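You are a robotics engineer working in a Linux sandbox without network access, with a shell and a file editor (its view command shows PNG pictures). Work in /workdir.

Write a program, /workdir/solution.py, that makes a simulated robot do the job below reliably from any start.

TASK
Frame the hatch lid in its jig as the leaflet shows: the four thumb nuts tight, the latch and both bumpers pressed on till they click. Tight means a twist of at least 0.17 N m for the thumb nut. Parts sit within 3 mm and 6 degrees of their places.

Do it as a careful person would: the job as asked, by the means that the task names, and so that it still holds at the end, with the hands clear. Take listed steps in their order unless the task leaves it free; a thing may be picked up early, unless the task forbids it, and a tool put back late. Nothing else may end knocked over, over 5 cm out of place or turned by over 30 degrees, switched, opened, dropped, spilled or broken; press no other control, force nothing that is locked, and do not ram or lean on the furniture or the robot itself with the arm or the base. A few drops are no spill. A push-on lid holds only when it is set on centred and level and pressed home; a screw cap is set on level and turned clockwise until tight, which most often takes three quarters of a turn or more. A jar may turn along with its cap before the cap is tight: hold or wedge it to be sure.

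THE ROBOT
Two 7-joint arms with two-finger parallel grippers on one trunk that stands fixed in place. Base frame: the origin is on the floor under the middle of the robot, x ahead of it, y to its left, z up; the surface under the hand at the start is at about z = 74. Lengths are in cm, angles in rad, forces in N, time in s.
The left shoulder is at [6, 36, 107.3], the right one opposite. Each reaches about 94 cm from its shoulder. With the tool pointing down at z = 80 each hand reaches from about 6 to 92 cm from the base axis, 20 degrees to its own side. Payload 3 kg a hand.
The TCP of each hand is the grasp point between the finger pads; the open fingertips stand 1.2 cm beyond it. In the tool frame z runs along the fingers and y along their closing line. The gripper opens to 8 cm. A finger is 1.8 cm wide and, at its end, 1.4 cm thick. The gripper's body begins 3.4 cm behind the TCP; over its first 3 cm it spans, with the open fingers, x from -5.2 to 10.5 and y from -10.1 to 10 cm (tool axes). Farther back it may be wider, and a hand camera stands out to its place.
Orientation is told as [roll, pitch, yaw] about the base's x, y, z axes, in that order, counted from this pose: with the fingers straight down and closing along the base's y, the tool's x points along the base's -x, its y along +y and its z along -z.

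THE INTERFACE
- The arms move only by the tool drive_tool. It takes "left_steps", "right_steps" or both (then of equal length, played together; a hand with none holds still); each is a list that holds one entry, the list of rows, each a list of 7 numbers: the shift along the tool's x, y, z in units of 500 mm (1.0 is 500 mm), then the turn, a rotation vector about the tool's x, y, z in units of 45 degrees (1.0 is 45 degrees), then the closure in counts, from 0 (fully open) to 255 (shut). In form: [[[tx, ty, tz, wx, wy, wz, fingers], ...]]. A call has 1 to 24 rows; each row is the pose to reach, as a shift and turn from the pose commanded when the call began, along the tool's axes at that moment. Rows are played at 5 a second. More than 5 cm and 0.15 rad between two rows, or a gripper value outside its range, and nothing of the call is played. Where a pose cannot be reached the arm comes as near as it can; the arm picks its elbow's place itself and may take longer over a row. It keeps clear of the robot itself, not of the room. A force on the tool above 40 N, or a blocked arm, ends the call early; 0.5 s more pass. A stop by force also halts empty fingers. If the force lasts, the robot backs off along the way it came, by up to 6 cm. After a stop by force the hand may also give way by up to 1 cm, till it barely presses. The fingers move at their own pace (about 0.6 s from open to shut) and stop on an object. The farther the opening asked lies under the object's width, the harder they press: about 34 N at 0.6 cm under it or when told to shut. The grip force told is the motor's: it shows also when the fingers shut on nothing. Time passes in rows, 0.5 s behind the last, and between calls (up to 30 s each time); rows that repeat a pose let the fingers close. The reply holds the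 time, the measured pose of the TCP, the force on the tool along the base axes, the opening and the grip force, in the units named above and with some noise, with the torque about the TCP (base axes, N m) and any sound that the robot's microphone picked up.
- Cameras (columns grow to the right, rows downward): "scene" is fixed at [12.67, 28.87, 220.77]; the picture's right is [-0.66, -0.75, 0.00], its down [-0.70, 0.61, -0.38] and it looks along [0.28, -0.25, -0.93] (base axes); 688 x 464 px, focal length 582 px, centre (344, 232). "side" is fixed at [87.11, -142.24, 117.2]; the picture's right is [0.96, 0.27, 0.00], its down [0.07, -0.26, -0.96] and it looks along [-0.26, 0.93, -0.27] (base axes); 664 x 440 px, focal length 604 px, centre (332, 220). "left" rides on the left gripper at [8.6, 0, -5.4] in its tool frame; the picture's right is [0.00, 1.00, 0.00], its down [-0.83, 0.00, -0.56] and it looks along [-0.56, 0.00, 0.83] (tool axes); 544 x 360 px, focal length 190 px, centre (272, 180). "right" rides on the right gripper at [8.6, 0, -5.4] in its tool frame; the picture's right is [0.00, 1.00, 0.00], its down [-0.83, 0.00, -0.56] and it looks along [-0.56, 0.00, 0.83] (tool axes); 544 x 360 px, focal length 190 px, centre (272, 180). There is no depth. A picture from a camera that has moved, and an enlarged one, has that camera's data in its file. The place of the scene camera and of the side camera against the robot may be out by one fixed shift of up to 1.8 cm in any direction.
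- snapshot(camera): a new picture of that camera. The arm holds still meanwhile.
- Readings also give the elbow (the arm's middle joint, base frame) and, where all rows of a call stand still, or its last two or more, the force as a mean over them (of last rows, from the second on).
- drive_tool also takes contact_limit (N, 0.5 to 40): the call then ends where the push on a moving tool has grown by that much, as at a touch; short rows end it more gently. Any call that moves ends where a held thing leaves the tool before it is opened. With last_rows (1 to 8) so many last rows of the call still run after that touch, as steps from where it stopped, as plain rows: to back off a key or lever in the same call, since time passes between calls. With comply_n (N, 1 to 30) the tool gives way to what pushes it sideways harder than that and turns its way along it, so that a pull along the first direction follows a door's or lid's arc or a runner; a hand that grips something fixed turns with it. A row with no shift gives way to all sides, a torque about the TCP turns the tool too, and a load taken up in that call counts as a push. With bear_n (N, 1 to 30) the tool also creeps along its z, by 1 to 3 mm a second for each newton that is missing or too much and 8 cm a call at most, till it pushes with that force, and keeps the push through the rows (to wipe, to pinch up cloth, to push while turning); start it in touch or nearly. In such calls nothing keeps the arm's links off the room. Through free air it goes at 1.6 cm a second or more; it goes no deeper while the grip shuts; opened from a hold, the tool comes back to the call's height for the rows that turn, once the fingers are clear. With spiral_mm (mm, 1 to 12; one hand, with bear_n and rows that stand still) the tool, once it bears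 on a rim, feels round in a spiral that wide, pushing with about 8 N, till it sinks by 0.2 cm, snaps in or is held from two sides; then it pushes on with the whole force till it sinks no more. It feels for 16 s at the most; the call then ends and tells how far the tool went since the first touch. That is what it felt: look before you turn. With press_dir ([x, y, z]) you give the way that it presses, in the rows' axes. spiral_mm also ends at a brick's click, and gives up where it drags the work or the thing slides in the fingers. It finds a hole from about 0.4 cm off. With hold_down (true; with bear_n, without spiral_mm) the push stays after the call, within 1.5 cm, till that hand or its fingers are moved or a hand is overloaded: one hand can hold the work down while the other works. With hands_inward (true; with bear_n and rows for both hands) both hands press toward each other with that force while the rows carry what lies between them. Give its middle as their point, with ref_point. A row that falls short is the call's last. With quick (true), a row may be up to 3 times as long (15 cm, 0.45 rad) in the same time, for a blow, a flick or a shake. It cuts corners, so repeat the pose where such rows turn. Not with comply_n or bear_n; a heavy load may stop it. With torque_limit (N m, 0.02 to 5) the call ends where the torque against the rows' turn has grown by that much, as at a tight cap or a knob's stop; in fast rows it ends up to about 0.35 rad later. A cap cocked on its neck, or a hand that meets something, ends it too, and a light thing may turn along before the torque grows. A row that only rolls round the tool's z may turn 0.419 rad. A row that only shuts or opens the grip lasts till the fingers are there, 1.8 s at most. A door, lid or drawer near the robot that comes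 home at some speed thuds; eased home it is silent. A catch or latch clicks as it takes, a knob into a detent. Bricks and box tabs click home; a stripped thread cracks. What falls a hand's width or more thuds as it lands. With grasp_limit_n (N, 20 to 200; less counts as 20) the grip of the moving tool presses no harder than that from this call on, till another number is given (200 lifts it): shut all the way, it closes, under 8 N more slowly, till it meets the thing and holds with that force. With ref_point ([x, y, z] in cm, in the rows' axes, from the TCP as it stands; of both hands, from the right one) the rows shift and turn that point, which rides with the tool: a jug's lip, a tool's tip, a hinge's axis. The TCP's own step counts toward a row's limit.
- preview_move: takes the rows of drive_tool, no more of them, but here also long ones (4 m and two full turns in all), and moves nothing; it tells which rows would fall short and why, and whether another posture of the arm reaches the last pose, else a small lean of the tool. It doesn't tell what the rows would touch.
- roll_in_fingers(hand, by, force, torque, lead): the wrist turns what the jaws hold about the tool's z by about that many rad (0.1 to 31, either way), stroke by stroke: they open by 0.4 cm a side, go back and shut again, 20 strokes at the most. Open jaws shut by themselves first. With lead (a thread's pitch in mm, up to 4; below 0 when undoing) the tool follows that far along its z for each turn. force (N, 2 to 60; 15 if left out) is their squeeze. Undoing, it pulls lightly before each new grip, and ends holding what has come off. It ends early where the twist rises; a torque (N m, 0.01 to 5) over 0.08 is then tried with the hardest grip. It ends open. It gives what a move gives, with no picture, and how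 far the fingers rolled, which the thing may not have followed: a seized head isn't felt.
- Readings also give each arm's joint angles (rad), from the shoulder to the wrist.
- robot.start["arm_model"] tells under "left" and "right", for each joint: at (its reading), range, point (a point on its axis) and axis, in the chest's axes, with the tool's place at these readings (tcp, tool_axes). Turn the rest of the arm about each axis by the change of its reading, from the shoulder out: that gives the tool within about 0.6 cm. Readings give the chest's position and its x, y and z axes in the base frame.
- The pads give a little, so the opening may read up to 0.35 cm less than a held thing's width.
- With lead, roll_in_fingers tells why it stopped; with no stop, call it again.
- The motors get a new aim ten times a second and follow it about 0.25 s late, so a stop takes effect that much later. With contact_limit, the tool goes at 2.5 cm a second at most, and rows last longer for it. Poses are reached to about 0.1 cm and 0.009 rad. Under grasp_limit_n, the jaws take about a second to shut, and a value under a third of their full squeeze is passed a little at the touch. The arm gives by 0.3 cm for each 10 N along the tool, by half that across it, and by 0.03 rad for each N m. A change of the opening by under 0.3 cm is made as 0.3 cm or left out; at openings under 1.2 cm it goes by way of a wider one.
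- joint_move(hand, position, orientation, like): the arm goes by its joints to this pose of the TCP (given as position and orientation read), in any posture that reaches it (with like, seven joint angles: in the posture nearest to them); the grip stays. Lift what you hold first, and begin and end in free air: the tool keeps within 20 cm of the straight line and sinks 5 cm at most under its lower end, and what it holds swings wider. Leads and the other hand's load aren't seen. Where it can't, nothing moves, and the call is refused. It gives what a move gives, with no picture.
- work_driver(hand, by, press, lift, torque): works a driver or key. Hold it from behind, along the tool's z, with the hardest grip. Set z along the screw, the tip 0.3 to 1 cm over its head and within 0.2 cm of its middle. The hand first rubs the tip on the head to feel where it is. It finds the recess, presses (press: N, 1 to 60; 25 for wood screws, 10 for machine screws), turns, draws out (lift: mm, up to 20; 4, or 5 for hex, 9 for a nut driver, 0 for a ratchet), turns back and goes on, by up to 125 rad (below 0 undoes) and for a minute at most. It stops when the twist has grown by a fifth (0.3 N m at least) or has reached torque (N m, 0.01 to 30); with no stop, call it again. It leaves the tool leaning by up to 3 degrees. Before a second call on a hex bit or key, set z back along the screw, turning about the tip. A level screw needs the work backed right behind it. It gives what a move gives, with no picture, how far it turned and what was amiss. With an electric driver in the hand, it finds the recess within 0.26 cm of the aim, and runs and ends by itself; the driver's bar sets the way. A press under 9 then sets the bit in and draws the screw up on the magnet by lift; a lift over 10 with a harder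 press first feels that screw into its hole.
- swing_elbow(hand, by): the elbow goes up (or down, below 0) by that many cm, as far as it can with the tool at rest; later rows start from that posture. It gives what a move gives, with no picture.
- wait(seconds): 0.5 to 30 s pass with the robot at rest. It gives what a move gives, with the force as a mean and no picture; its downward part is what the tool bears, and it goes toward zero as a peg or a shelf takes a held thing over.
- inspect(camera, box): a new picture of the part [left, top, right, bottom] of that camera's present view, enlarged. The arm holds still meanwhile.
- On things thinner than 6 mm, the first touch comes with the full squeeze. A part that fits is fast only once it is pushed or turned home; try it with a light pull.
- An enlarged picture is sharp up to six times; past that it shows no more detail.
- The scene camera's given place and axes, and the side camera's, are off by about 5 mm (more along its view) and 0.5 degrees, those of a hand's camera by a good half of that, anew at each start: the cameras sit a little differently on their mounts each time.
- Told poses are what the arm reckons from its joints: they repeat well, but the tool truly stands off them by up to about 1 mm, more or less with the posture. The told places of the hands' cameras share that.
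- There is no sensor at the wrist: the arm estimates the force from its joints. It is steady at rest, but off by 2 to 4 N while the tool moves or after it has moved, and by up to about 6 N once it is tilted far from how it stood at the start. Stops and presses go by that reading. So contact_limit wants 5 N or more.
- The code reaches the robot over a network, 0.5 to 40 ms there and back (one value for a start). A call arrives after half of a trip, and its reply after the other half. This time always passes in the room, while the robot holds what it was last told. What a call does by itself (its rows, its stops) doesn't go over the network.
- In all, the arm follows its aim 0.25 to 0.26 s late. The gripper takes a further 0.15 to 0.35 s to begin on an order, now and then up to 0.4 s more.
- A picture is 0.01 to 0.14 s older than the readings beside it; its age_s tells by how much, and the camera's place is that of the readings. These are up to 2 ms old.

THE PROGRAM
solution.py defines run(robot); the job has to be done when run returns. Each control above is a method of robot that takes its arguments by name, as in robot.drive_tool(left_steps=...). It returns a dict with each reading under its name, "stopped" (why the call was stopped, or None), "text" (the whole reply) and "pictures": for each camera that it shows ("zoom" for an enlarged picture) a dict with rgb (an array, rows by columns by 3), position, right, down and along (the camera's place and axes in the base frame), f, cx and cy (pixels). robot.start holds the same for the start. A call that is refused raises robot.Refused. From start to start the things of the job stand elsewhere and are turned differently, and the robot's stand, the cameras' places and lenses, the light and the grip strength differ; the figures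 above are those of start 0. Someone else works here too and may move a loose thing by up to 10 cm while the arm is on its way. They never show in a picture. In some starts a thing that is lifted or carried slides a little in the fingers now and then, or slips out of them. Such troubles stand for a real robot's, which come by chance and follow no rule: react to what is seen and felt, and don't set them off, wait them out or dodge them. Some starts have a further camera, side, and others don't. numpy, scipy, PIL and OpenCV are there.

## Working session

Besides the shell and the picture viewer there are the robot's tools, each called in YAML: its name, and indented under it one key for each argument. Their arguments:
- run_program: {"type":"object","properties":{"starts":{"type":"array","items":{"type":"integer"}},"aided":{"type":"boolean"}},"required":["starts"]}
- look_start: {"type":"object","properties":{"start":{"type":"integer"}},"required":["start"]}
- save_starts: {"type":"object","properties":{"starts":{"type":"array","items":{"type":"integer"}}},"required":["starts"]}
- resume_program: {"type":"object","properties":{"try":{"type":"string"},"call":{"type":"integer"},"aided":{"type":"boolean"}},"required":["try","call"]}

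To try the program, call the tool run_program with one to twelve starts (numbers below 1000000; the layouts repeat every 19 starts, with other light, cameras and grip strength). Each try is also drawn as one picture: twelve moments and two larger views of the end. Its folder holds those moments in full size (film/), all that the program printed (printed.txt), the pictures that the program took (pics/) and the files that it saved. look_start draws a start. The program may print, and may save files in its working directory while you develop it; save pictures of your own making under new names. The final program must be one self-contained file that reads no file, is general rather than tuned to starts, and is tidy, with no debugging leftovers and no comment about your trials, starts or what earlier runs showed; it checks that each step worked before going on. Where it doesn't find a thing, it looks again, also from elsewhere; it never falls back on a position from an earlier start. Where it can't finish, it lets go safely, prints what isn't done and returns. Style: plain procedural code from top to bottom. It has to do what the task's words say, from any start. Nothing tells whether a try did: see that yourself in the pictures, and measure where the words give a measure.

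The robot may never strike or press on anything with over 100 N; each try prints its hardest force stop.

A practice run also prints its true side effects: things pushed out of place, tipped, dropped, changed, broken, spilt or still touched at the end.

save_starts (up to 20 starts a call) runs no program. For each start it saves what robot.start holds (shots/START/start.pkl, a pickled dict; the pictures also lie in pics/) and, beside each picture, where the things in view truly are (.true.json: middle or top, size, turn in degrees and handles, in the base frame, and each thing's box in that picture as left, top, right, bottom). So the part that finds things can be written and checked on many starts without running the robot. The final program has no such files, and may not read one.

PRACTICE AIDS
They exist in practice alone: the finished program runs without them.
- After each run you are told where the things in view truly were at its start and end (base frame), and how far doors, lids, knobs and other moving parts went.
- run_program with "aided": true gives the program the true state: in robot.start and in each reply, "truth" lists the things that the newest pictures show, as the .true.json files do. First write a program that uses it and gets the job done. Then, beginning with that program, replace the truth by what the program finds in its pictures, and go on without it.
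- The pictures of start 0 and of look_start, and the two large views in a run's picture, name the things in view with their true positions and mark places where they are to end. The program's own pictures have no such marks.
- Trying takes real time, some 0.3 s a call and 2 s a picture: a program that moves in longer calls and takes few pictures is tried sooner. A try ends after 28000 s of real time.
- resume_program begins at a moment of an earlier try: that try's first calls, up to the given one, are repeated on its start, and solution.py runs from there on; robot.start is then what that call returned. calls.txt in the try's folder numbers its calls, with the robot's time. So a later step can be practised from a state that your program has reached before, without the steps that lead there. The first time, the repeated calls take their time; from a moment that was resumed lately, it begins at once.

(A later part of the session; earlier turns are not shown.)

```bash
cd /workdir && ls && wc -l src/*.py exp/dev.py && cat build.sh && ls runs | tail -20
```

```text
__pycache__
build.sh
cal0.pkl
cal1.pkl
exp
g0.py
g1.py
g2.py
g3.py
g4.py
g5.py
g6.py
lg.sh
lib0.py
lidfree.pkl
mont.py
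off.py
pics
runs
shots
show.py
solution.py
src
src_v17
start0
sub.py
t_a.py
t_bump.py
t_det.py
t_elb.py
t_hunt.py
t_leaf.py
t_nut.py
t_plan.py
t_rel.py
   69 src/10_head.py
   60 src/20_build.py
  167 src/25_shapes.py
  141 src/30_fit.py
  200 src/40_motion.py
  162 src/50_map.py
  109 src/55_room.py
   99 src/60_survey.py
  164 src/65_hunt.py
  166 src/70_plan.py
  268 src/80_handle.py
  154 src/90_job.py
   84 exp/dev.py
 1843 total
#!/bin/bash
# usage: build.sh [extra files appended after src]
cd /workdir; cat src/*.py "$@" > solution.py; python3 -m py_compile solution.py
014_start20
014_start21
014_start22
014_start23
014_start25
014_start26
015_start20
015_start21
015_start22
015_start23
016_start22
017_start19
017_start24
017_start27
017_start28
017_start40
017_start42
018_start0
019_start0
020_start0
```

run_program:
  starts: [19,24,27,28,40,42]

```text
start 19: the program ran to its end; ended at 1043 s after 823 calls; force stops 0; side effects: none; picture: runs/021_start19/film.png
truly, at the start (base frame, cm): drilled corner bracket middle [42.8, 17.5, 74.6], turned 45.0 degrees; drilled corner bracket middle [56.0, 24.6, 74.6], turned -70.0 degrees; drilled corner bracket middle [43.1, 28.6, 74.6], turned 169.0 degrees; drilled corner bracket middle [68.9, 18.1, 74.6], turned -94.0 degrees; long frame tube middle [73.5, -24.0, 74.6], turned 174.0 degrees; short frame tube middle [72.7, 43.8, 74.6], turned -173.0 degrees; cross rib middle [80.0, -39.0, 74.6], turned -106.0 degrees; corner gusset middle [46.2, 41.8, 74.6], turned -21.0 degrees; long frame tube middle [64.4, -60.5, 74.6], turned -41.0 degrees; short frame tube middle [78.9, 0.6, 74.6], turned 166.0 degrees; cross rib middle [62.9, -35.0, 74.6], turned -173.0 degrees; corner gusset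 middle [66.8, 32.2, 74.6], turned 59.0 degrees; lid hinge middle [40.5, -4.0, 75.3], turned -92.0 degrees; slam latch middle [70.1, -42.9, 75.4], turned -162.0 degrees; thumb nut middle [56.8, -27.6, 74.9], turned 58.0 degrees; thumb nut middle [50.9, -26.9, 74.9], turned 117.0 degrees
truly, at the end (base frame, cm): drilled corner bracket middle [54.5, 5.6, 75.5], turned -90.0 degrees; drilled corner bracket middle [54.6, -15.5, 75.5], turned 0.0 degrees; drilled corner bracket middle [67.7, -15.5, 75.5], turned 90.0 degrees; drilled corner bracket middle [67.6, 5.6, 75.5], turned -180.0 degrees; long frame tube middle [69.9, -4.9, 75.5], turned 90.0 degrees; short frame tube middle [61.0, 7.9, 75.5], turned 180.0 degrees; cross rib middle [61.1, -0.5, 75.5], turned 0.0 degrees; corner gusset middle [54.7, 5.5, 76.8], turned -90.0 degrees; long frame tube middle [52.2, -5.0, 75.5], turned -90.0 degrees; short frame tube middle [61.2, -17.9, 75.5], turned -180.0 degrees; cross rib middle [61.1, -9.5, 75.5], turned -180.0 degrees; corner gusset middle [54.7, -15.4, 76.8], turned 0.0 degrees; lid hinge middle [70.2, -4.9, 77.5], turned -90.0 degrees; slam latch middle [54.3, -5.0, 76.4], turned -90.0 degrees; thumb nut middle [70.0, -17.9, 77.3], turned 99.0 degrees; thumb nut middle [52.2, -17.9, 77.3], turned 49.0 degrees
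0 left

start 24: the program ran to its end; ended at 1148 s after 903 calls; force stops 0; side effects: none; picture: runs/021_start24/film.png
truly, at the start (base frame, cm): drilled corner bracket middle [59.4, 45.0, 74.6], turned 51.0 degrees; drilled corner bracket middle [75.1, 20.6, 74.6], turned 133.0 degrees; drilled corner bracket middle [81.9, 36.0, 74.6], turned -1.0 degrees; drilled corner bracket middle [47.0, 32.2, 74.6], turned 16.0 degrees; long frame tube middle [70.7, -19.8, 74.6], turned -9.0 degrees; short frame tube middle [61.3, 35.6, 74.6], turned -127.0 degrees; cross rib middle [83.1, -7.8, 74.6], turned 74.0 degrees; corner gusset middle [48.9, 21.2, 74.6], turned 172.0 degrees; long frame tube middle [49.3, -24.0, 74.6], turned 48.0 degrees; short frame tube middle [60.6, 23.4, 74.6], turned -75.0 degrees; cross rib middle [74.7, -46.9, 74.6], turned -154.0 degrees; corner gusset middle [71.7, 33.2, 74.6], turned 59.0 degrees; lid hinge middle [47.3, -0.4, 75.3], turned -88.0 degrees; slam latch middle [60.9, -39.9, 75.4], turned -126.0 degrees; thumb nut middle [79.3, -30.2, 74.9], turned -152.0 degrees; thumb nut middle [52.0, 2.0, 74.9], turned 1.0 degrees
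truly, at the end (base frame, cm): drilled corner bracket middle [59.4, 10.4, 75.5], turned -90.0 degrees; drilled corner bracket middle [72.5, 10.4, 75.5], turned -180.0 degrees; drilled corner bracket middle [72.5, -10.6, 75.5], turned 90.0 degrees; drilled corner bracket middle [59.5, -10.6, 75.5], turned 0.0 degrees; long frame tube middle [57.1, -0.1, 75.5], turned -90.0 degrees; short frame tube middle [66.0, -13.0, 75.5], turned -180.0 degrees; cross rib middle [66.0, 4.4, 75.5], turned 0.0 degrees; corner gusset middle [59.6, -10.5, 76.8], turned 0.0 degrees; long frame tube middle [74.8, -0.1, 75.5], turned 90.0 degrees; short frame tube middle [66.0, 12.8, 75.5], turned 0.0 degrees; cross rib middle [65.9, -4.6, 75.5], turned 0.0 degrees; corner gusset middle [59.6, 10.2, 76.8], turned -90.0 degrees; lid hinge middle [75.1, 0.0, 77.5], turned -90.0 degrees; slam latch middle [59.2, -0.1, 76.4], turned -89.0 degrees; thumb nut middle [57.0, 12.8, 77.3], turned -177.0 degrees; thumb nut middle [74.8, 12.9, 77.3], turned -21.0 degrees
0 left

start 27: the program ran to its end; ended at 1028 s after 869 calls; force stops 0; side effects: none; picture: runs/021_start27/film.png
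truly, at the start (base frame, cm): drilled corner bracket middle [41.6, 33.0, 74.6], turned 66.0 degrees; drilled corner bracket middle [65.0, 28.4, 74.6], turned 28.0 degrees; drilled corner bracket middle [66.4, 49.1, 74.6], turned -11.0 degrees; drilled corner bracket middle [61.1, 1.3, 74.6], turned 179.0 degrees; long frame tube middle [63.0, -12.0, 74.6], turned 85.0 degrees; short frame tube middle [28.8, 31.3, 74.6], turned 150.0 degrees; cross rib middle [27.4, -20.2, 74.6], turned -117.0 degrees; corner gusset middle [35.4, 48.4, 74.6], turned -105.0 degrees; long frame tube middle [48.9, -22.2, 74.6], turned -1.0 degrees; short frame tube middle [53.2, 24.7, 74.6], turned -48.0 degrees; cross rib middle [52.1, -34.5, 74.6], turned -14.0 degrees; corner gusset middle [51.6, 35.2, 74.6], turned -68.0 degrees; lid hinge middle [29.1, 10.1, 75.3], turned -91.0 degrees; slam latch middle [60.2, -48.9, 75.4], turned -28.0 degrees; thumb nut middle [37.3, -50.8, 74.9], turned 45.0 degrees; thumb nut middle [37.8, -39.8, 74.9], turned -2.0 degrees
truly, at the end (base frame, cm): drilled corner bracket middle [39.6, 10.5, 75.5], turned -91.0 degrees; drilled corner bracket middle [52.5, -10.7, 75.5], turned 90.0 degrees; drilled corner bracket middle [52.7, 10.4, 75.5], turned 180.0 degrees; drilled corner bracket middle [39.5, -10.5, 75.5], turned -1.0 degrees; long frame tube middle [37.2, 0.1, 75.5], turned 90.0 degrees; short frame tube middle [46.0, -13.0, 75.5], turned -1.0 degrees; cross rib middle [46.1, 4.4, 75.5], turned 180.0 degrees; corner gusset middle [39.6, -10.4, 76.8], turned -1.0 degrees; long frame tube middle [55.0, -0.1, 75.5], turned -90.0 degrees; short frame tube middle [46.2, 12.8, 75.5], turned 0.0 degrees; cross rib middle [46.0, -4.6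, 75.5], turned 180.0 degrees; corner gusset middle [39.7, 10.3, 76.8], turned -90.0 degrees; lid hinge middle [55.2, -0.1, 77.5], turned -90.0 degrees; slam latch middle [39.3, 0.0, 76.4], turned -91.0 degrees; thumb nut middle [37.0, -12.9, 77.3], turned 42.0 degrees; thumb nut middle [37.2, 12.9, 77.3], turned 17.0 degrees
0 left

start 28: the program ran to its end; ended at 1116 s after 897 calls; force stops 0; side effects: none; picture: runs/021_start28/film.png
truly, at the start (base frame, cm): drilled corner bracket middle [83.7, 28.1, 74.6], turned 49.0 degrees; drilled corner bracket middle [83.3, 48.1, 74.6], turned 167.0 degrees; drilled corner bracket middle [84.7, 11.4, 74.6], turned -80.0 degrees; drilled corner bracket middle [88.0, 37.5, 74.6], turned -93.0 degrees; long frame tube middle [63.6, -10.8, 74.6], turned -3.0 degrees; short frame tube middle [56.4, 42.0, 74.6], turned 21.0 degrees; cross rib middle [74.1, -14.7, 74.6], turned 178.0 degrees; corner gusset middle [67.9, 56.7, 74.6], turned -13.0 degrees; long frame tube middle [57.2, -21.4, 74.6], turned -120.0 degrees; short frame tube middle [53.3, 31.4, 74.6], turned 179.0 degrees; cross rib middle [85.9, -23.6, 74.6], turned -17.0 degrees; corner gusset middle [68.3, 36.2, 74.6], turned -27.0 degrees; lid hinge middle [46.1, 26.0, 75.3], turned 88.0 degrees; slam latch middle [83.8, -9.4, 75.4], turned 69.0 degrees; thumb nut middle [71.6, -36.2, 74.9], turned -122.0 degrees; thumb nut middle [55.9, -40.2, 74.9], turned -104.0 degrees
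truly, at the end (base frame, cm): drilled corner bracket middle [59.4, 20.5, 75.5], turned -89.0 degrees; drilled corner bracket middle [72.5, 20.5, 75.5], turned -179.0 degrees; drilled corner bracket middle [59.5, -0.6, 75.5], turned 1.0 degrees; drilled corner bracket middle [72.6, -0.6, 75.5], turned 90.0 degrees; long frame tube middle [74.9, 10.0, 75.5], turned -90.0 degrees; short frame tube middle [66.0, -3.0, 75.5], turned 0.0 degrees; cross rib middle [66.0, 5.5, 75.5], turned 0.0 degrees; corner gusset middle [59.6, 20.3, 76.8], turned -89.0 degrees; long frame tube middle [57.2, 10.0, 75.5], turned -90.0 degrees; short frame tube middle [66.0, 22.9, 75.5], turned -180.0 degrees; cross rib middle [65.9, 14.5, 75.5], turned 0.0 degrees; corner gusset middle [59.7, -0.5, 76.8], turned 0.0 degrees; lid hinge middle [75.1, 10.1, 77.5], turned -90.0 degrees; slam latch middle [59.3, 9.9, 76.4], turned -90.0 degrees; thumb nut middle [57.2, -3.0, 77.3], turned -145.0 degrees; thumb nut middle [57.1, 22.8, 77.3], turned -125.0 degrees
0 left

start 40: the program ran to its end; ended at 1536 s after 1000 calls; force stops 0; side effects: none; picture: runs/021_start40/film.png
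truly, at the start (base frame, cm): drilled corner bracket middle [58.3, 45.4, 74.6], turned 83.0 degrees; drilled corner bracket middle [72.7, 25.7, 74.6], turned 91.0 degrees; drilled corner bracket middle [67.8, 35.3, 74.6], turned -163.0 degrees; drilled corner bracket middle [76.9, 51.4, 74.6], turned 159.0 degrees; long frame tube middle [75.7, -19.2, 74.6], turned 0.0 degrees; short frame tube middle [57.1, 27.9, 74.6], turned -178.0 degrees; cross rib middle [89.4, -18.9, 74.6], turned -81.0 degrees; corner gusset middle [56.9, 35.1, 74.6], turned 147.0 degrees; long frame tube middle [64.0, -27.3, 74.6], turned -178.0 degrees; short frame tube middle [56.8, 21.4, 74.6], turned -120.0 degrees; cross rib middle [70.0, -33.0, 74.6], turned 15.0 degrees; corner gusset middle [82.9, 36.0, 74.6], turned 148.0 degrees; lid hinge middle [48.4, 1.0, 75.3], turned 88.0 degrees; slam latch middle [62.2, -15.8, 75.4], turned 19.0 degrees; thumb nut middle [90.7, -32.4, 74.9], turned 142.0 degrees; thumb nut middle [57.4, 2.8, 74.9], turned -172.0 degrees
truly, at the end (base frame, cm): drilled corner bracket middle [77.6, 15.6, 75.5], turned -180.0 degrees; drilled corner bracket middle [64.4, -5.4, 75.5], turned 0.0 degrees; drilled corner bracket middle [64.5, 15.6, 75.5], turned -89.0 degrees; drilled corner bracket middle [77.6, -5.5, 75.5], turned 90.0 degrees; long frame tube middle [62.1, 5.1, 75.5], turned 90.0 degrees; short frame tube middle [71.1, 18.1, 75.5], turned 180.0 degrees; cross rib middle [89.4, -18.9, 74.6], turned -81.0 degrees; corner gusset middle [56.9, 35.1, 74.6], turned 147.0 degrees; long frame tube middle [80.0, 5.0, 75.5], turned -90.0 degrees; short frame tube middle [71.1, -7.9, 75.5], turned 0.0 degrees; cross rib middle [71.0, 0.6,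 75.5], turned 0.0 degrees; corner gusset middle [82.9, 36.0, 74.6], turned 148.0 degrees; lid hinge middle [48.4, 1.0, 75.3], turned 88.0 degrees; slam latch middle [62.2, -15.8, 75.4], turned 19.0 degrees; thumb nut middle [90.7, -32.4, 74.9], turned 142.0 degrees; thumb nut middle [57.4, 2.8, 74.9], turned -172.0 degrees
11 left

start 42: the program ran to its end; ended at 1107 s after 907 calls; force stops 0; side effects: none; picture: runs/021_start42/film.png
truly, at the start (base frame, cm): drilled corner bracket middle [71.4, 30.7, 74.6], turned 134.0 degrees; drilled corner bracket middle [60.4, 24.2, 74.6], turned -178.0 degrees; drilled corner bracket middle [77.2, 42.1, 74.6], turned -156.0 degrees; drilled corner bracket middle [47.8, 23.0, 74.6], turned -155.0 degrees; long frame tube middle [77.3, 3.1, 74.6], turned 99.0 degrees; short frame tube middle [60.7, 31.9, 74.6], turned 25.0 degrees; cross rib middle [49.9, -24.6, 74.6], turned -51.0 degrees; corner gusset middle [59.4, 40.2, 74.6], turned -81.0 degrees; long frame tube middle [69.3, -22.5, 74.6], turned 19.0 degrees; short frame tube middle [50.8, 50.5, 74.6], turned 39.0 degrees; cross rib middle [87.4, -25.6, 74.6], turned 158.0 degrees; corner gusset middle [45.0, 35.1, 74.6], turned 20.0 degrees; lid hinge middle [45.4, -0.6, 75.3], turned -89.0 degrees; slam latch middle [78.6, -51.8, 75.4], turned 64.0 degrees; thumb nut middle [53.3, -37.5, 74.9], turned -168.0 degrees; thumb nut middle [61.8, -30.5, 74.9], turned -98.0 degrees
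truly, at the end (base frame, cm): drilled corner bracket middle [67.6, -10.5, 75.5], turned 90.0 degrees; drilled corner bracket middle [67.6, 10.5, 75.5], turned -180.0 degrees; drilled corner bracket middle [54.5, -10.5, 75.5], turned 0.0 degrees; drilled corner bracket middle [54.5, 10.6, 75.5], turned -90.0 degrees; long frame tube middle [52.2, 0.0, 75.5], turned 90.0 degrees; short frame tube middle [61.1, 13.0, 75.5], turned 180.0 degrees; cross rib middle [61.0, -4.5, 75.5], turned -180.0 degrees; corner gusset middle [54.7, 10.4, 76.8], turned -90.0 degrees; long frame tube middle [70.0, 0.1, 75.5], turned 90.0 degrees; short frame tube middle [61.1, -12.9, 75.5], turned 0.0 degrees; cross rib middle [61.1, 4.6, 75.5], turned 0.0 degrees; corner gusset middle [54.7, -10.4, 76.8], turned 0.0 degrees; lid hinge middle [70.2, 0.1, 77.5], turned -90.0 degrees; slam latch middle [54.3, 0.1, 76.4], turned -90.0 degrees; thumb nut middle [69.9, 13.0, 77.3], turned 123.0 degrees; thumb nut middle [52.1, -12.8, 77.3], turned -118.0 degrees
0 left
```

```bash
cd /workdir && cat src/10_head.py src/20_build.py src/25_shapes.py src/30_fit.py
```

```text
"""Frames the hatch lid in its jig, in the order of the leaflet.

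The hand cameras do all the seeing: edge models of the parts and of the lid are
fitted to their pictures, on the table, in the fingers and in place.
Lengths are in cm, angles in rad, forces in N. A pose is a 4 x 4 matrix.
"""
import itertools

import cv2
import numpy as np
from scipy import ndimage
from scipy.optimize import least_squares
from scipy.spatial import ConvexHull
from scipy.spatial.transform import Rotation

PI = np.pi


# ------------------------------------------------------------------ poses

def frame(x=0.0, y=0.0, z=0.0, yaw=0.0):
    c, s = np.cos(yaw), np.sin(yaw)
    return np.array([[c, -s, 0, x], [s, c, 0, y], [0, 0, 1, z], [0, 0, 0, 1.0]])


def nudge(step):
    """The pose that shifts by step[:3] and turns by the rotation vector step[3:]."""
    pose = np.eye(4)
    pose[:3, :3] = Rotation.from_rotvec(np.array(step[3:6], float)).as_matrix()
    pose[:3, 3] = step[:3]
    return pose


def inverse(pose):
    out = np.eye(4)
    out[:3, :3] = pose[:3, :3].T
    out[:3, 3] = -pose[:3, :3].T @ pose[:3, 3]
    return out


def between(a, b):
    """The shift and the turn that lead from pose a to pose b, in a's axes."""
    step = inverse(a) @ b
    return np.r_[step[:3, 3], Rotation.from_matrix(step[:3, :3]).as_rotvec()]


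def apply(pose, points):
    return np.asarray(points, float) @ pose[:3, :3].T + pose[:3, 3]


def heading(pose):
    return np.arctan2(pose[1, 0], pose[0, 0])


def level(pose):
    return frame(*pose[:3, 3], heading(pose))


def tilt(pose):
    return float(np.arccos(np.clip(pose[2, 2], -1, 1)))


def wrap(angle):
    return (angle + PI) % (2 * PI) - PI


def length(vector):
    return float(np.linalg.norm(vector))


# ------------------------------------------------------------------ edge models

def new_shape():
    """Edge points with their directions, round posts, and the convex solids that hide them."""
    return dict(points=np.zeros((0, 3)), along=np.zeros((0, 3)), posts=[], solids=[], corners=[])


def add_line(shape, a, b, step=0.25):
    a, b = np.array(a, float), np.array(b, float)
    count = max(2, int(length(b - a) / step))
    share = (np.arange(count) + 1.0)[:, None] / (count + 1)
    shape["points"] = np.r_[shape["points"], a + share * (b - a)]
    shape["along"] = np.r_[shape["along"], np.tile((b - a) / length(b - a), (count, 1))]


def add_outline(shape, outline, z, step=0.25):
    for a, b in zip(outline, outline[1:] + outline[:1]):
        add_line(shape, (*a, z), (*b, z), step)


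def add_ring(shape, x, y, z, radius, count=20):
    turn = (np.arange(count) + 0.5) * 2 * PI / count
    c, s, zero = np.cos(turn), np.sin(turn), np.zeros(count)
    shape["points"] = np.r_[shape["points"], np.c_[x + radius * c, y + radius * s, zero + z]]
    shape["along"] = np.r_[shape["along"], np.c_[-s, c, zero]]


def add_solid(shape, corners):
    corners = np.array(corners, float)
    planes = ConvexHull(corners).equations
    shape["solids"].append(planes[np.unique(planes.round(4) + 0.0, axis=0, return_index=True)[1]])
    shape["corners"].append(corners)


def add_prism(shape, outline, z0, z1):
    add_solid(shape, [(x, y, z) for x, y in outline for z in (z0, z1)])


def add_post(shape, x, y, z0, z1, r0, r1):
    turn = np.arange(12) * PI / 6
    add_solid(shape, [(x + r * np.cos(t), y + r * np.sin(t), z) for t in turn for z, r in ((z0, r0), (z1, r1))])
    shape["posts"].append((x, y, z0, z1, r0, r1))


def add_shape(shape, other, pose):
    """Adds another shape that stands upright at pose."""
    shape["points"] = np.r_[shape["points"], apply(pose, other["points"])]
    shape["along"] = np.r_[shape["along"], other["along"] @ pose[:3, :3].T]
    shape["solids"] += [planes @ inverse(pose) for planes in other["solids"]]
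    shape["corners"] += [apply(pose, corners) for corners in other["corners"]]
    for x, y, z0, z1, r0, r1 in other["posts"]:
        x, y, z = apply(pose, (x, y, 0))
        shape["posts"].append((x, y, z + z0, z + z1, r0, r1))
    return shape


def rectangle(x0, x1, y0, y1):
    return [(x0, y0), (x1, y0), (x1, y1), (x0, y1)]


# ------------------------------------------------------------------ the parts and the lid
# A part's frame has its origin on its underside, at its middle or its corner hole.

TUBE = 1.27      # side of the square tube
PLATE = 0.25     # thickness of the hinge strip and the gussets
HOLE = 0.31      # radius of the drilled holes
LID_TOP = 0.9    # height of the lid's sheet over the table
CORNER_HOLES = [(0, 0), (3.6, 0), (0, 3.6)]


def tube_shape(size, hole_at):
    shape, outline = new_shape(), rectangle(-size / 2, size / 2, -TUBE / 2, TUBE / 2)
    add_prism(shape, outline, 0, TUBE)
    add_outline(shape, outline, TUBE)
    add_outline(shape, outline, 0, 0.5)
    for x in (-hole_at, hole_at):
        add_ring(shape, x, 0, TUBE, HOLE)
    for x in (-size / 2, size / 2):
        for y in (-TUBE / 2, TUBE / 2):
            add_line(shape, (x, y, 0), (x, y, TUBE))
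    return dict(shape, face=outline, face_z=TUBE, holes=[(-hole_at, 0), (hole_at, 0)])


def bracket_shape():
    shape, k, end = new_shape(), TUBE / 2, 6.0 - TUBE / 2
    outline = [(-k, -k), (end, -k), (end, k), (k, k), (k, end), (-k, end)]
    add_prism(shape, rectangle(-k, end, -k, k), 0, TUBE)
    add_prism(shape, rectangle(-k, k, -k, end), 0, TUBE)
    add_outline(shape, outline, TUBE)
    add_outline(shape, outline, 0, 0.5)
    for x, y in CORNER_HOLES:
        add_ring(shape, x, y, TUBE, HOLE)
    for x, y in outline:
        add_line(shape, (x, y, 0), (x, y, TUBE))
    return dict(shape, face=outline, face_z=TUBE, holes=CORNER_HOLES)


def plate_shape(outline, holes, tab, tab_foot, tab_top):
    """A drilled plate with an upright tab: a gusset or the hinge."""
    shape = new_shape()
    add_prism(shape, outline, 0, PLATE)
    add_outline(shape, outline, PLATE, 0.3)
    for x, y in holes:
        add_ring(shape, x, y, PLATE, HOLE)
    add_prism(shape, tab, 0, tab_top)
    add_outline(shape, tab, tab_top, 0.4)
    for x, y in tab:
        add_line(shape, (x, y, tab_foot), (x, y, tab_top))
    return dict(shape, face=outline, face_z=PLATE, holes=holes)


def gusset_shape():
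    tab = [((out - along) / 2 ** 0.5, (out + along) / 2 ** 0.5) for out, along in rectangle(4.05, 4.25, -2.5, 2.5)]
    outline = [(-0.8, -0.8), (5.8, -0.8), (5.8, 0.2), (0.2, 5.8), (-0.8, 5.8)]
    return plate_shape(outline, CORNER_HOLES, tab, PLATE, 1.3)


def hinge_shape():
    holes = [(0, y) for y in (-12.9, -9.3, 9.3, 12.9)]
    shape = plate_shape(rectangle(-0.9, 0.9, -13.8, 13.8), holes, rectangle(0.95, 1.15, -8, 8), 0.6, 2.6)
    add_prism(shape, rectangle(0.8, 1.3, -8, 8), 0, 0.55)
    return shape


def circle(radius):
    return [(radius * np.cos(t), radius * np.sin(t)) for t in np.arange(16) * PI / 8]


def nut_shape():
    shape = new_shape()
    add_post(shape, 0, 0, 0, 1.0, 0.6, 0.6)
    add_post(shape, 0, 0, 1.0, 1.66, 1.24, 1.24)
    for z, radius, count in ((0, 0.6, 20), (1.0, 1.24, 24), (1.77, 1.11, 40), (1.77, HOLE, 24)):
        add_ring(shape, 0, 0, z, radius, count)
    return dict(shape, face=circle(1.2), face_z=1.77, holes=[(0, 0)])


def bumper_shape():
    shape = new_shape()
    for z0, z1, r0, r1 in ((0, 0.73, 0.845, 0.845), (0.73, 1.23, 0.845, 0.8), (1.23, 1.44, 0.8, 0.61)):
        add_post(shape, 0, 0, z0, z1, r0, r1)
    for z, radius, count in ((0, 0.845, 40), (0.73, 0.845, 20), (1.44, 0.61, 24)):
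        add_ring(shape, 0, 0, z, radius, count)
    return dict(shape, face=circle(0.88), face_z=0.7, holes=[(0, 0)])


def latch_shape():
    shape, body = new_shape(), rectangle(-1.7, 1.7, -2, 2)
    plate, tongue = rectangle(-0.6, 1.0, -1.1, 1.1), rectangle(-3.57, -1.75, -0.67, 0.67)
    add_prism(shape, body, 0, 2.68)
    add_outline(shape, body, 0, 0.2)
    for x, y in body:
        add_line(shape, (x, y, 0), (x, y, 0.75), 0.2)
    add_outline(shape, rectangle(-1.63, 1.63, -1.93, 1.93), 2.69, 0.4)
    add_prism(shape, plate, 2.68, 2.8)
    add_outline(shape, plate, 2.8, 0.12)
    add_prism(shape, tongue, 1.5, 2.24)
    add_outline(shape, tongue, 2.24, 0.3)
    face = [(1.7, -2), (1.7, 2), (-1.7, 2), (-1.7, 0.7), (-3.6, 0.7), (-3.6, -0.7), (-1.7, -0.7), (-1.7, -2)]
    return dict(shape, face=face, face_z=2.0, holes=[(0, -1.1), (0, 1.1)])


def lid_shape():
    """The sheet with its pins; x points to the hinge side, and z counts from the sheet's top."""
    shape, outline = new_shape(), rectangle(-9.89, 9.89, -13.89, 13.89)
    add_prism(shape, outline, -LID_TOP, 0)
    add_outline(shape, outline, 0, 0.3)
    pins = [(-5.8, y, 0.8) for y in (-1.1, 1.1)]
    for a, b in itertools.product((-1, 1), repeat=2):
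        pins += [(8.9 * a, 12.9 * b, 2.58), (8.9 * a, 9.3 * b, 1.8), (5.3 * a, 12.9 * b, 1.8),
                 (8.9 * a, 5.0 * b, 2.0 if a < 0 else 1.15), (2.0 * a, 12.9 * b, 1.15), (6.0 * a, 4.5 * b, 1.15)]
    for x, y, top in pins:
        radius, tip = (0.295, 0.2) if top > 2.5 else (0.255, 0.122)
        add_post(shape, x, y, 0, top - 0.19, radius, radius)
        add_post(shape, x, y, top - 0.19, top, radius, tip)
        add_ring(shape, x, y, top, tip, 8)
        add_ring(shape, x, y, 0, radius, 10)
    return dict(shape, face=outline, face_z=0.0, pins=np.array(pins))


def jig_shape():
    """The wooden blocks round the lid's corners, in the lid's frame."""
    shape = new_shape()
    for a, b in itertools.product((-1, 1), repeat=2):
        add_prism(shape, rectangle(9.9 * a, 11.5 * a, 9.0 * b, 15.5 * b), -LID_TOP, 0.1)
        add_prism(shape, rectangle(5.0 * a, 11.5 * a, 13.9 * b, 15.5 * b), -LID_TOP, 0.1)
    return shape


def leaflet_shape():
    """The leaflet on its easel; the origin is the middle of its foot, and it leans back along x."""
    shape, back, half, top = new_shape(), 15.5, 21.4, 27.3
    add_line(shape, (0, -half, 0.2), (0, half, 0.2), 0.5)
    for y in (-half, half):
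        add_line(shape, (0, y, 0.2), (back, y, top), 0.3)
    for x in np.arange(0, back, 0.5):
        shape["corners"].append(np.array([(*at, (x + 0.5) * top / back) for at in rectangle(x, back + 3, -half, half)]))
    return shape


def hand_shape(opening):
    """The fingers and the front of the gripper's body, in the tool's frame."""
    shape = new_shape()
    for side in (-1, 1):
        tip = ((-0.02, 1.25), (1.45, 1.25), (-0.02, -1.0), (2.0, -1.0))
        shank = ((0.2, -0.8), (2.3, -0.2), (0.6, -3.6), (4.0, -3.6))
        for half, section in ((1.0, tip), (1.25, shank)):
            add_solid(shape, [(x, side * (opening / 2 + y), z) for x in (-half, half) for y, z in section])
    add_prism(shape, rectangle(-3, 3, -10, 10), -6, -3.3)
    return shape


LID, JIG, LEAFLET = lid_shape(), jig_shape(), leaflet_shape()
SHAPES = {"bracket": bracket_shape(), "short tube": tube_shape(6.9, 2.0), "long tube": tube_shape(14.9, 5.0),
          "rib": tube_shape(16.2, 6.0), "hinge": hinge_shape(), "gusset": gusset_shape(), "nut": nut_shape(),
          "latch": latch_shape(), "bumper": bumper_shape()}



def holes_of(kind):
    return np.array([(x, y, 0) for x, y in SHAPES[kind]["holes"]])


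def on_ground(kind, turn):
    """The pose at which a part that is turned so just touches the plane z = 0."""
    return frame(z=-apply(turn, np.concatenate(SHAPES[kind]["corners"]))[:, 2].min()) @ turn

# ------------------------------------------------------------------ fitting a model to pictures

def project(view, points):
    """Pixels and depths of points in a view."""
    local = apply(inverse(view["camera"]), points)
    depth = np.maximum(local[..., 2], 0.1)
    return view["centre"] + view["f"] * local[..., :2] / depth[..., None], depth


def outline_points(shape, eye):
    """The shape's edge points and directions, with the flanks of its posts as seen from eye."""
    points, along = [shape["points"]], [shape["along"]]
    for x, y, z0, z1, r0, r1 in shape["posts"]:
        slope = (r1 - r0) / (z1 - z0)
        lean = (r0 + slope * (eye[2] - z0)) / max(np.hypot(eye[0] - x, eye[1] - y), 0.01)
        count = int(np.clip((z1 - z0) / 0.12, 2, 12))
        share = (np.arange(count) + 0.5)[:, None] / count
        for side in (-1, 1) if abs(lean) < 0.95 else ():
            turn = np.arctan2(eye[1] - y, eye[0] - x) + side * np.arccos(lean)
            a = np.array([x + r0 * np.cos(turn), y + r0 * np.sin(turn), z0])
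            b = np.array([x + r1 * np.cos(turn), y + r1 * np.sin(turn), z1])
            points.append(a + share * (b - a))
            along.append(np.tile((b - a) / length(b - a), (count, 1)))
    return np.concatenate(points), np.concatenate(along)


def hidden(points, eye, things, inset=0.012):
    """Which points lie behind a solid of things, a list of (shape, pose), as seen from eye."""
    out = np.zeros(len(points), bool)
    for shape, pose in things:
        back = inverse(pose)
        start, end = apply(back, points), apply(back, eye)
        for planes in shape["solids"]:
            a = start @ planes[:, :3].T + planes[:, 3] + inset
            b = planes[:, :3] @ end + planes[:, 3] + inset
            cross = a / np.where(np.abs(a - b) < 1e-9, 1e-9, a - b)
            enter = np.where(a > 0, np.where(b > 0, 2.0, cross), 0.0).max(1)
            leave = np.where((a <= 0) & (b > 0), cross, 1.0).min(1)
            out |= enter < leave
    return out


def tones(view):
    """Log brightness and two colour ratios of the picture, lightly smoothed."""
    if "tones" not in view:
        r, g, b = cv2.split(np.log(cv2.GaussianBlur(view["rgb"].astype(np.float32), (0, 0), 0.8) + 12))
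        view["tones"] = cv2.merge([(r + g + b) / 3, 0.9 * (r - b), 0.9 * (g - (r + b) / 2)])
    return view["tones"]


def find_edges(view, shape, pose, reach, things):
    """Looks across each visible edge point for steps in the picture, up to reach cm either way."""
    eye = view["camera"][:3, 3]
    own, along = outline_points(shape, apply(inverse(pose), eye))
    points = apply(pose, own)
    pixel, depth = project(view, points)
    tangent = project(view, apply(pose, own + 0.01 * along))[0] - pixel
    scale = view["f"] / depth
    stretch = np.linalg.norm(tangent, axis=1) + 1e-9
    height, width = view["rgb"].shape[:2]
    keep = np.flatnonzero((pixel > 4).all(1) & (pixel < (width - 4, height - 4)).all(1) & (stretch > 0.002 * scale))
    keep = keep[~hidden(points[keep], eye, [(shape, pose)] + list(things) + view["hand"])]
    if len(keep) < 4:
        return None
    own, points, pixel, scale = own[keep], points[keep], pixel[keep], scale[keep]
    tangent = tangent[keep] / stretch[keep, None]
    normal = np.c_[-tangent[:, 1], tangent[:, 0]]
    span = int(np.clip(reach * np.median(scale), 5, 70)) + 2
    across = np.arange(-span, span + 1)
    strips = []
    for aside in (-1.5, 0.0, 1.5):
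        at = (pixel[:, None] + across[:, None] * normal[:, None] + aside * tangent[:, None] - 0.5).astype(np.float32)
        strips.append(cv2.remap(tones(view), at, None, cv2.INTER_LINEAR, borderMode=cv2.BORDER_REPLICATE))
    mean = sum(strips) / 3
    step = np.linalg.norm(mean[:, 2:] - mean[:, :-2], axis=2) / 2
    askew = np.linalg.norm(strips[2] - strips[0], axis=2)[:, 1:-1] / 3
    before, here, after = step[:, :-2], step[:, 1:-1], step[:, 2:]
    clean = np.maximum(here - askew[:, 1:-1], 0) * ((here >= before) & (here > after))
    offset = across[2:-2] + np.clip(0.5 * (before - after) / np.minimum(before - 2 * here + after, -1e-9), -0.5, 0.5)
    local = apply(inverse(view["camera"]), points)
    gain = scale[:, None] * np.c_[normal, -(normal * local[:, :2]).sum(1) / local[:, 2]]
    gain_own = gain @ view["camera"][:3, :3].T @ pose[:3, :3]
    return dict(strength=clean ** 2 / (clean ** 2 + 0.018 ** 2), offset=offset, scale=scale, pixel=pixel,
                slopes=np.c_[gain_own, np.cross(own, gain_own)])


def best_guess(edges, guesses, blur):
    """The row of guesses (pose steps) that lays most edge points on steps in the pictures."""
    score = np.zeros(len(guesses))
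    for found in edges:
        sigma = max(1.0, blur * np.median(found["scale"]))
        size = found["strength"].shape[1]
        near = np.exp(-0.5 * (np.arange(-int(2.5 * sigma), int(2.5 * sigma) + 1) / sigma) ** 2)
        likely = np.exp(ndimage.grey_dilation(np.log(found["strength"] + 1e-3), structure=np.log(near)[None]))
        likely = np.pad(likely, ((0, 0), (1, 1)))
        rows = np.arange(0, len(likely), 1 + len(likely) // 400)
        column = np.rint(guesses @ found["slopes"][rows].T + size // 2 + 1).astype(int)
        score += likely[rows, np.clip(column, 0, size + 1)].sum(1) * len(likely) / len(rows)
    return guesses[np.argmax(score)]


def match(found, step, blur):
    """For each edge point, the likeliest step in the picture: its offset, its weight and the tolerance."""
    sigma = np.hypot(0.7, blur * found["scale"])
    miss = found["offset"] - (found["slopes"] @ step)[:, None]
    likely = found["strength"] * np.exp(-0.5 * (miss / sigma[:, None]) ** 2)
    pick = np.arange(len(likely)), likely.argmax(1)
    return found["offset"][pick], likely[pick], sigma


def fit(shape, pose, views, search, free, things=()):
    """Fits a shape to the views; gives its pose, the share of its edges that were found, and their number.

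    search: how far the pose may be out along its six ways; free: how far each may give in the fine fit.
    """
    radius = np.linalg.norm(shape["points"], axis=1).mean()
    lever = np.array([1, 1, 1, radius, radius, radius])
    wide, give, total = np.array(search, float) * lever, np.maximum(free, 1e-7), np.zeros(6)
    for stage in range(3):
        reach = max(length(wide), 0.15) * 1.1 if stage == 0 else 0.15
        edges = [found for view in views for found in [find_edges(view, shape, pose, reach, things)] if found]
        if not edges:
            return pose, 0.0, 0
        step, blur = np.zeros(6), 0.04
        if stage == 0 and wide.any():
            blur = max(0.04, (np.prod(2 * wide[wide > 0]) / 3000) ** (1 / np.count_nonzero(wide)) * 0.7)
            ticks = [np.linspace(-w, w, 2 * int(np.ceil(0.7 * w / blur)) + 1) for w in wide]
            step = best_guess(edges, np.array(list(itertools.product(*ticks))) / lever, blur)
            total -= step
        for blur in np.geomspace(blur, 0.015, 5):
            normal, target = np.diag(give ** -2.0), -total / give ** 2
            for found in edges:
                offset, weight, sigma = match(found, step, blur)
                weighted = found["slopes"].T * (weight / sigma ** 2 / 4)
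                normal, target = normal + weighted @ found["slopes"], target + weighted @ offset
            step = np.linalg.solve(normal, target)
        total += step
        pose = pose @ nudge(step)
    weights = np.concatenate([match(found, step, 0.025)[1] for found in edges])
    return pose, float(weights.mean()), len(weights)
```

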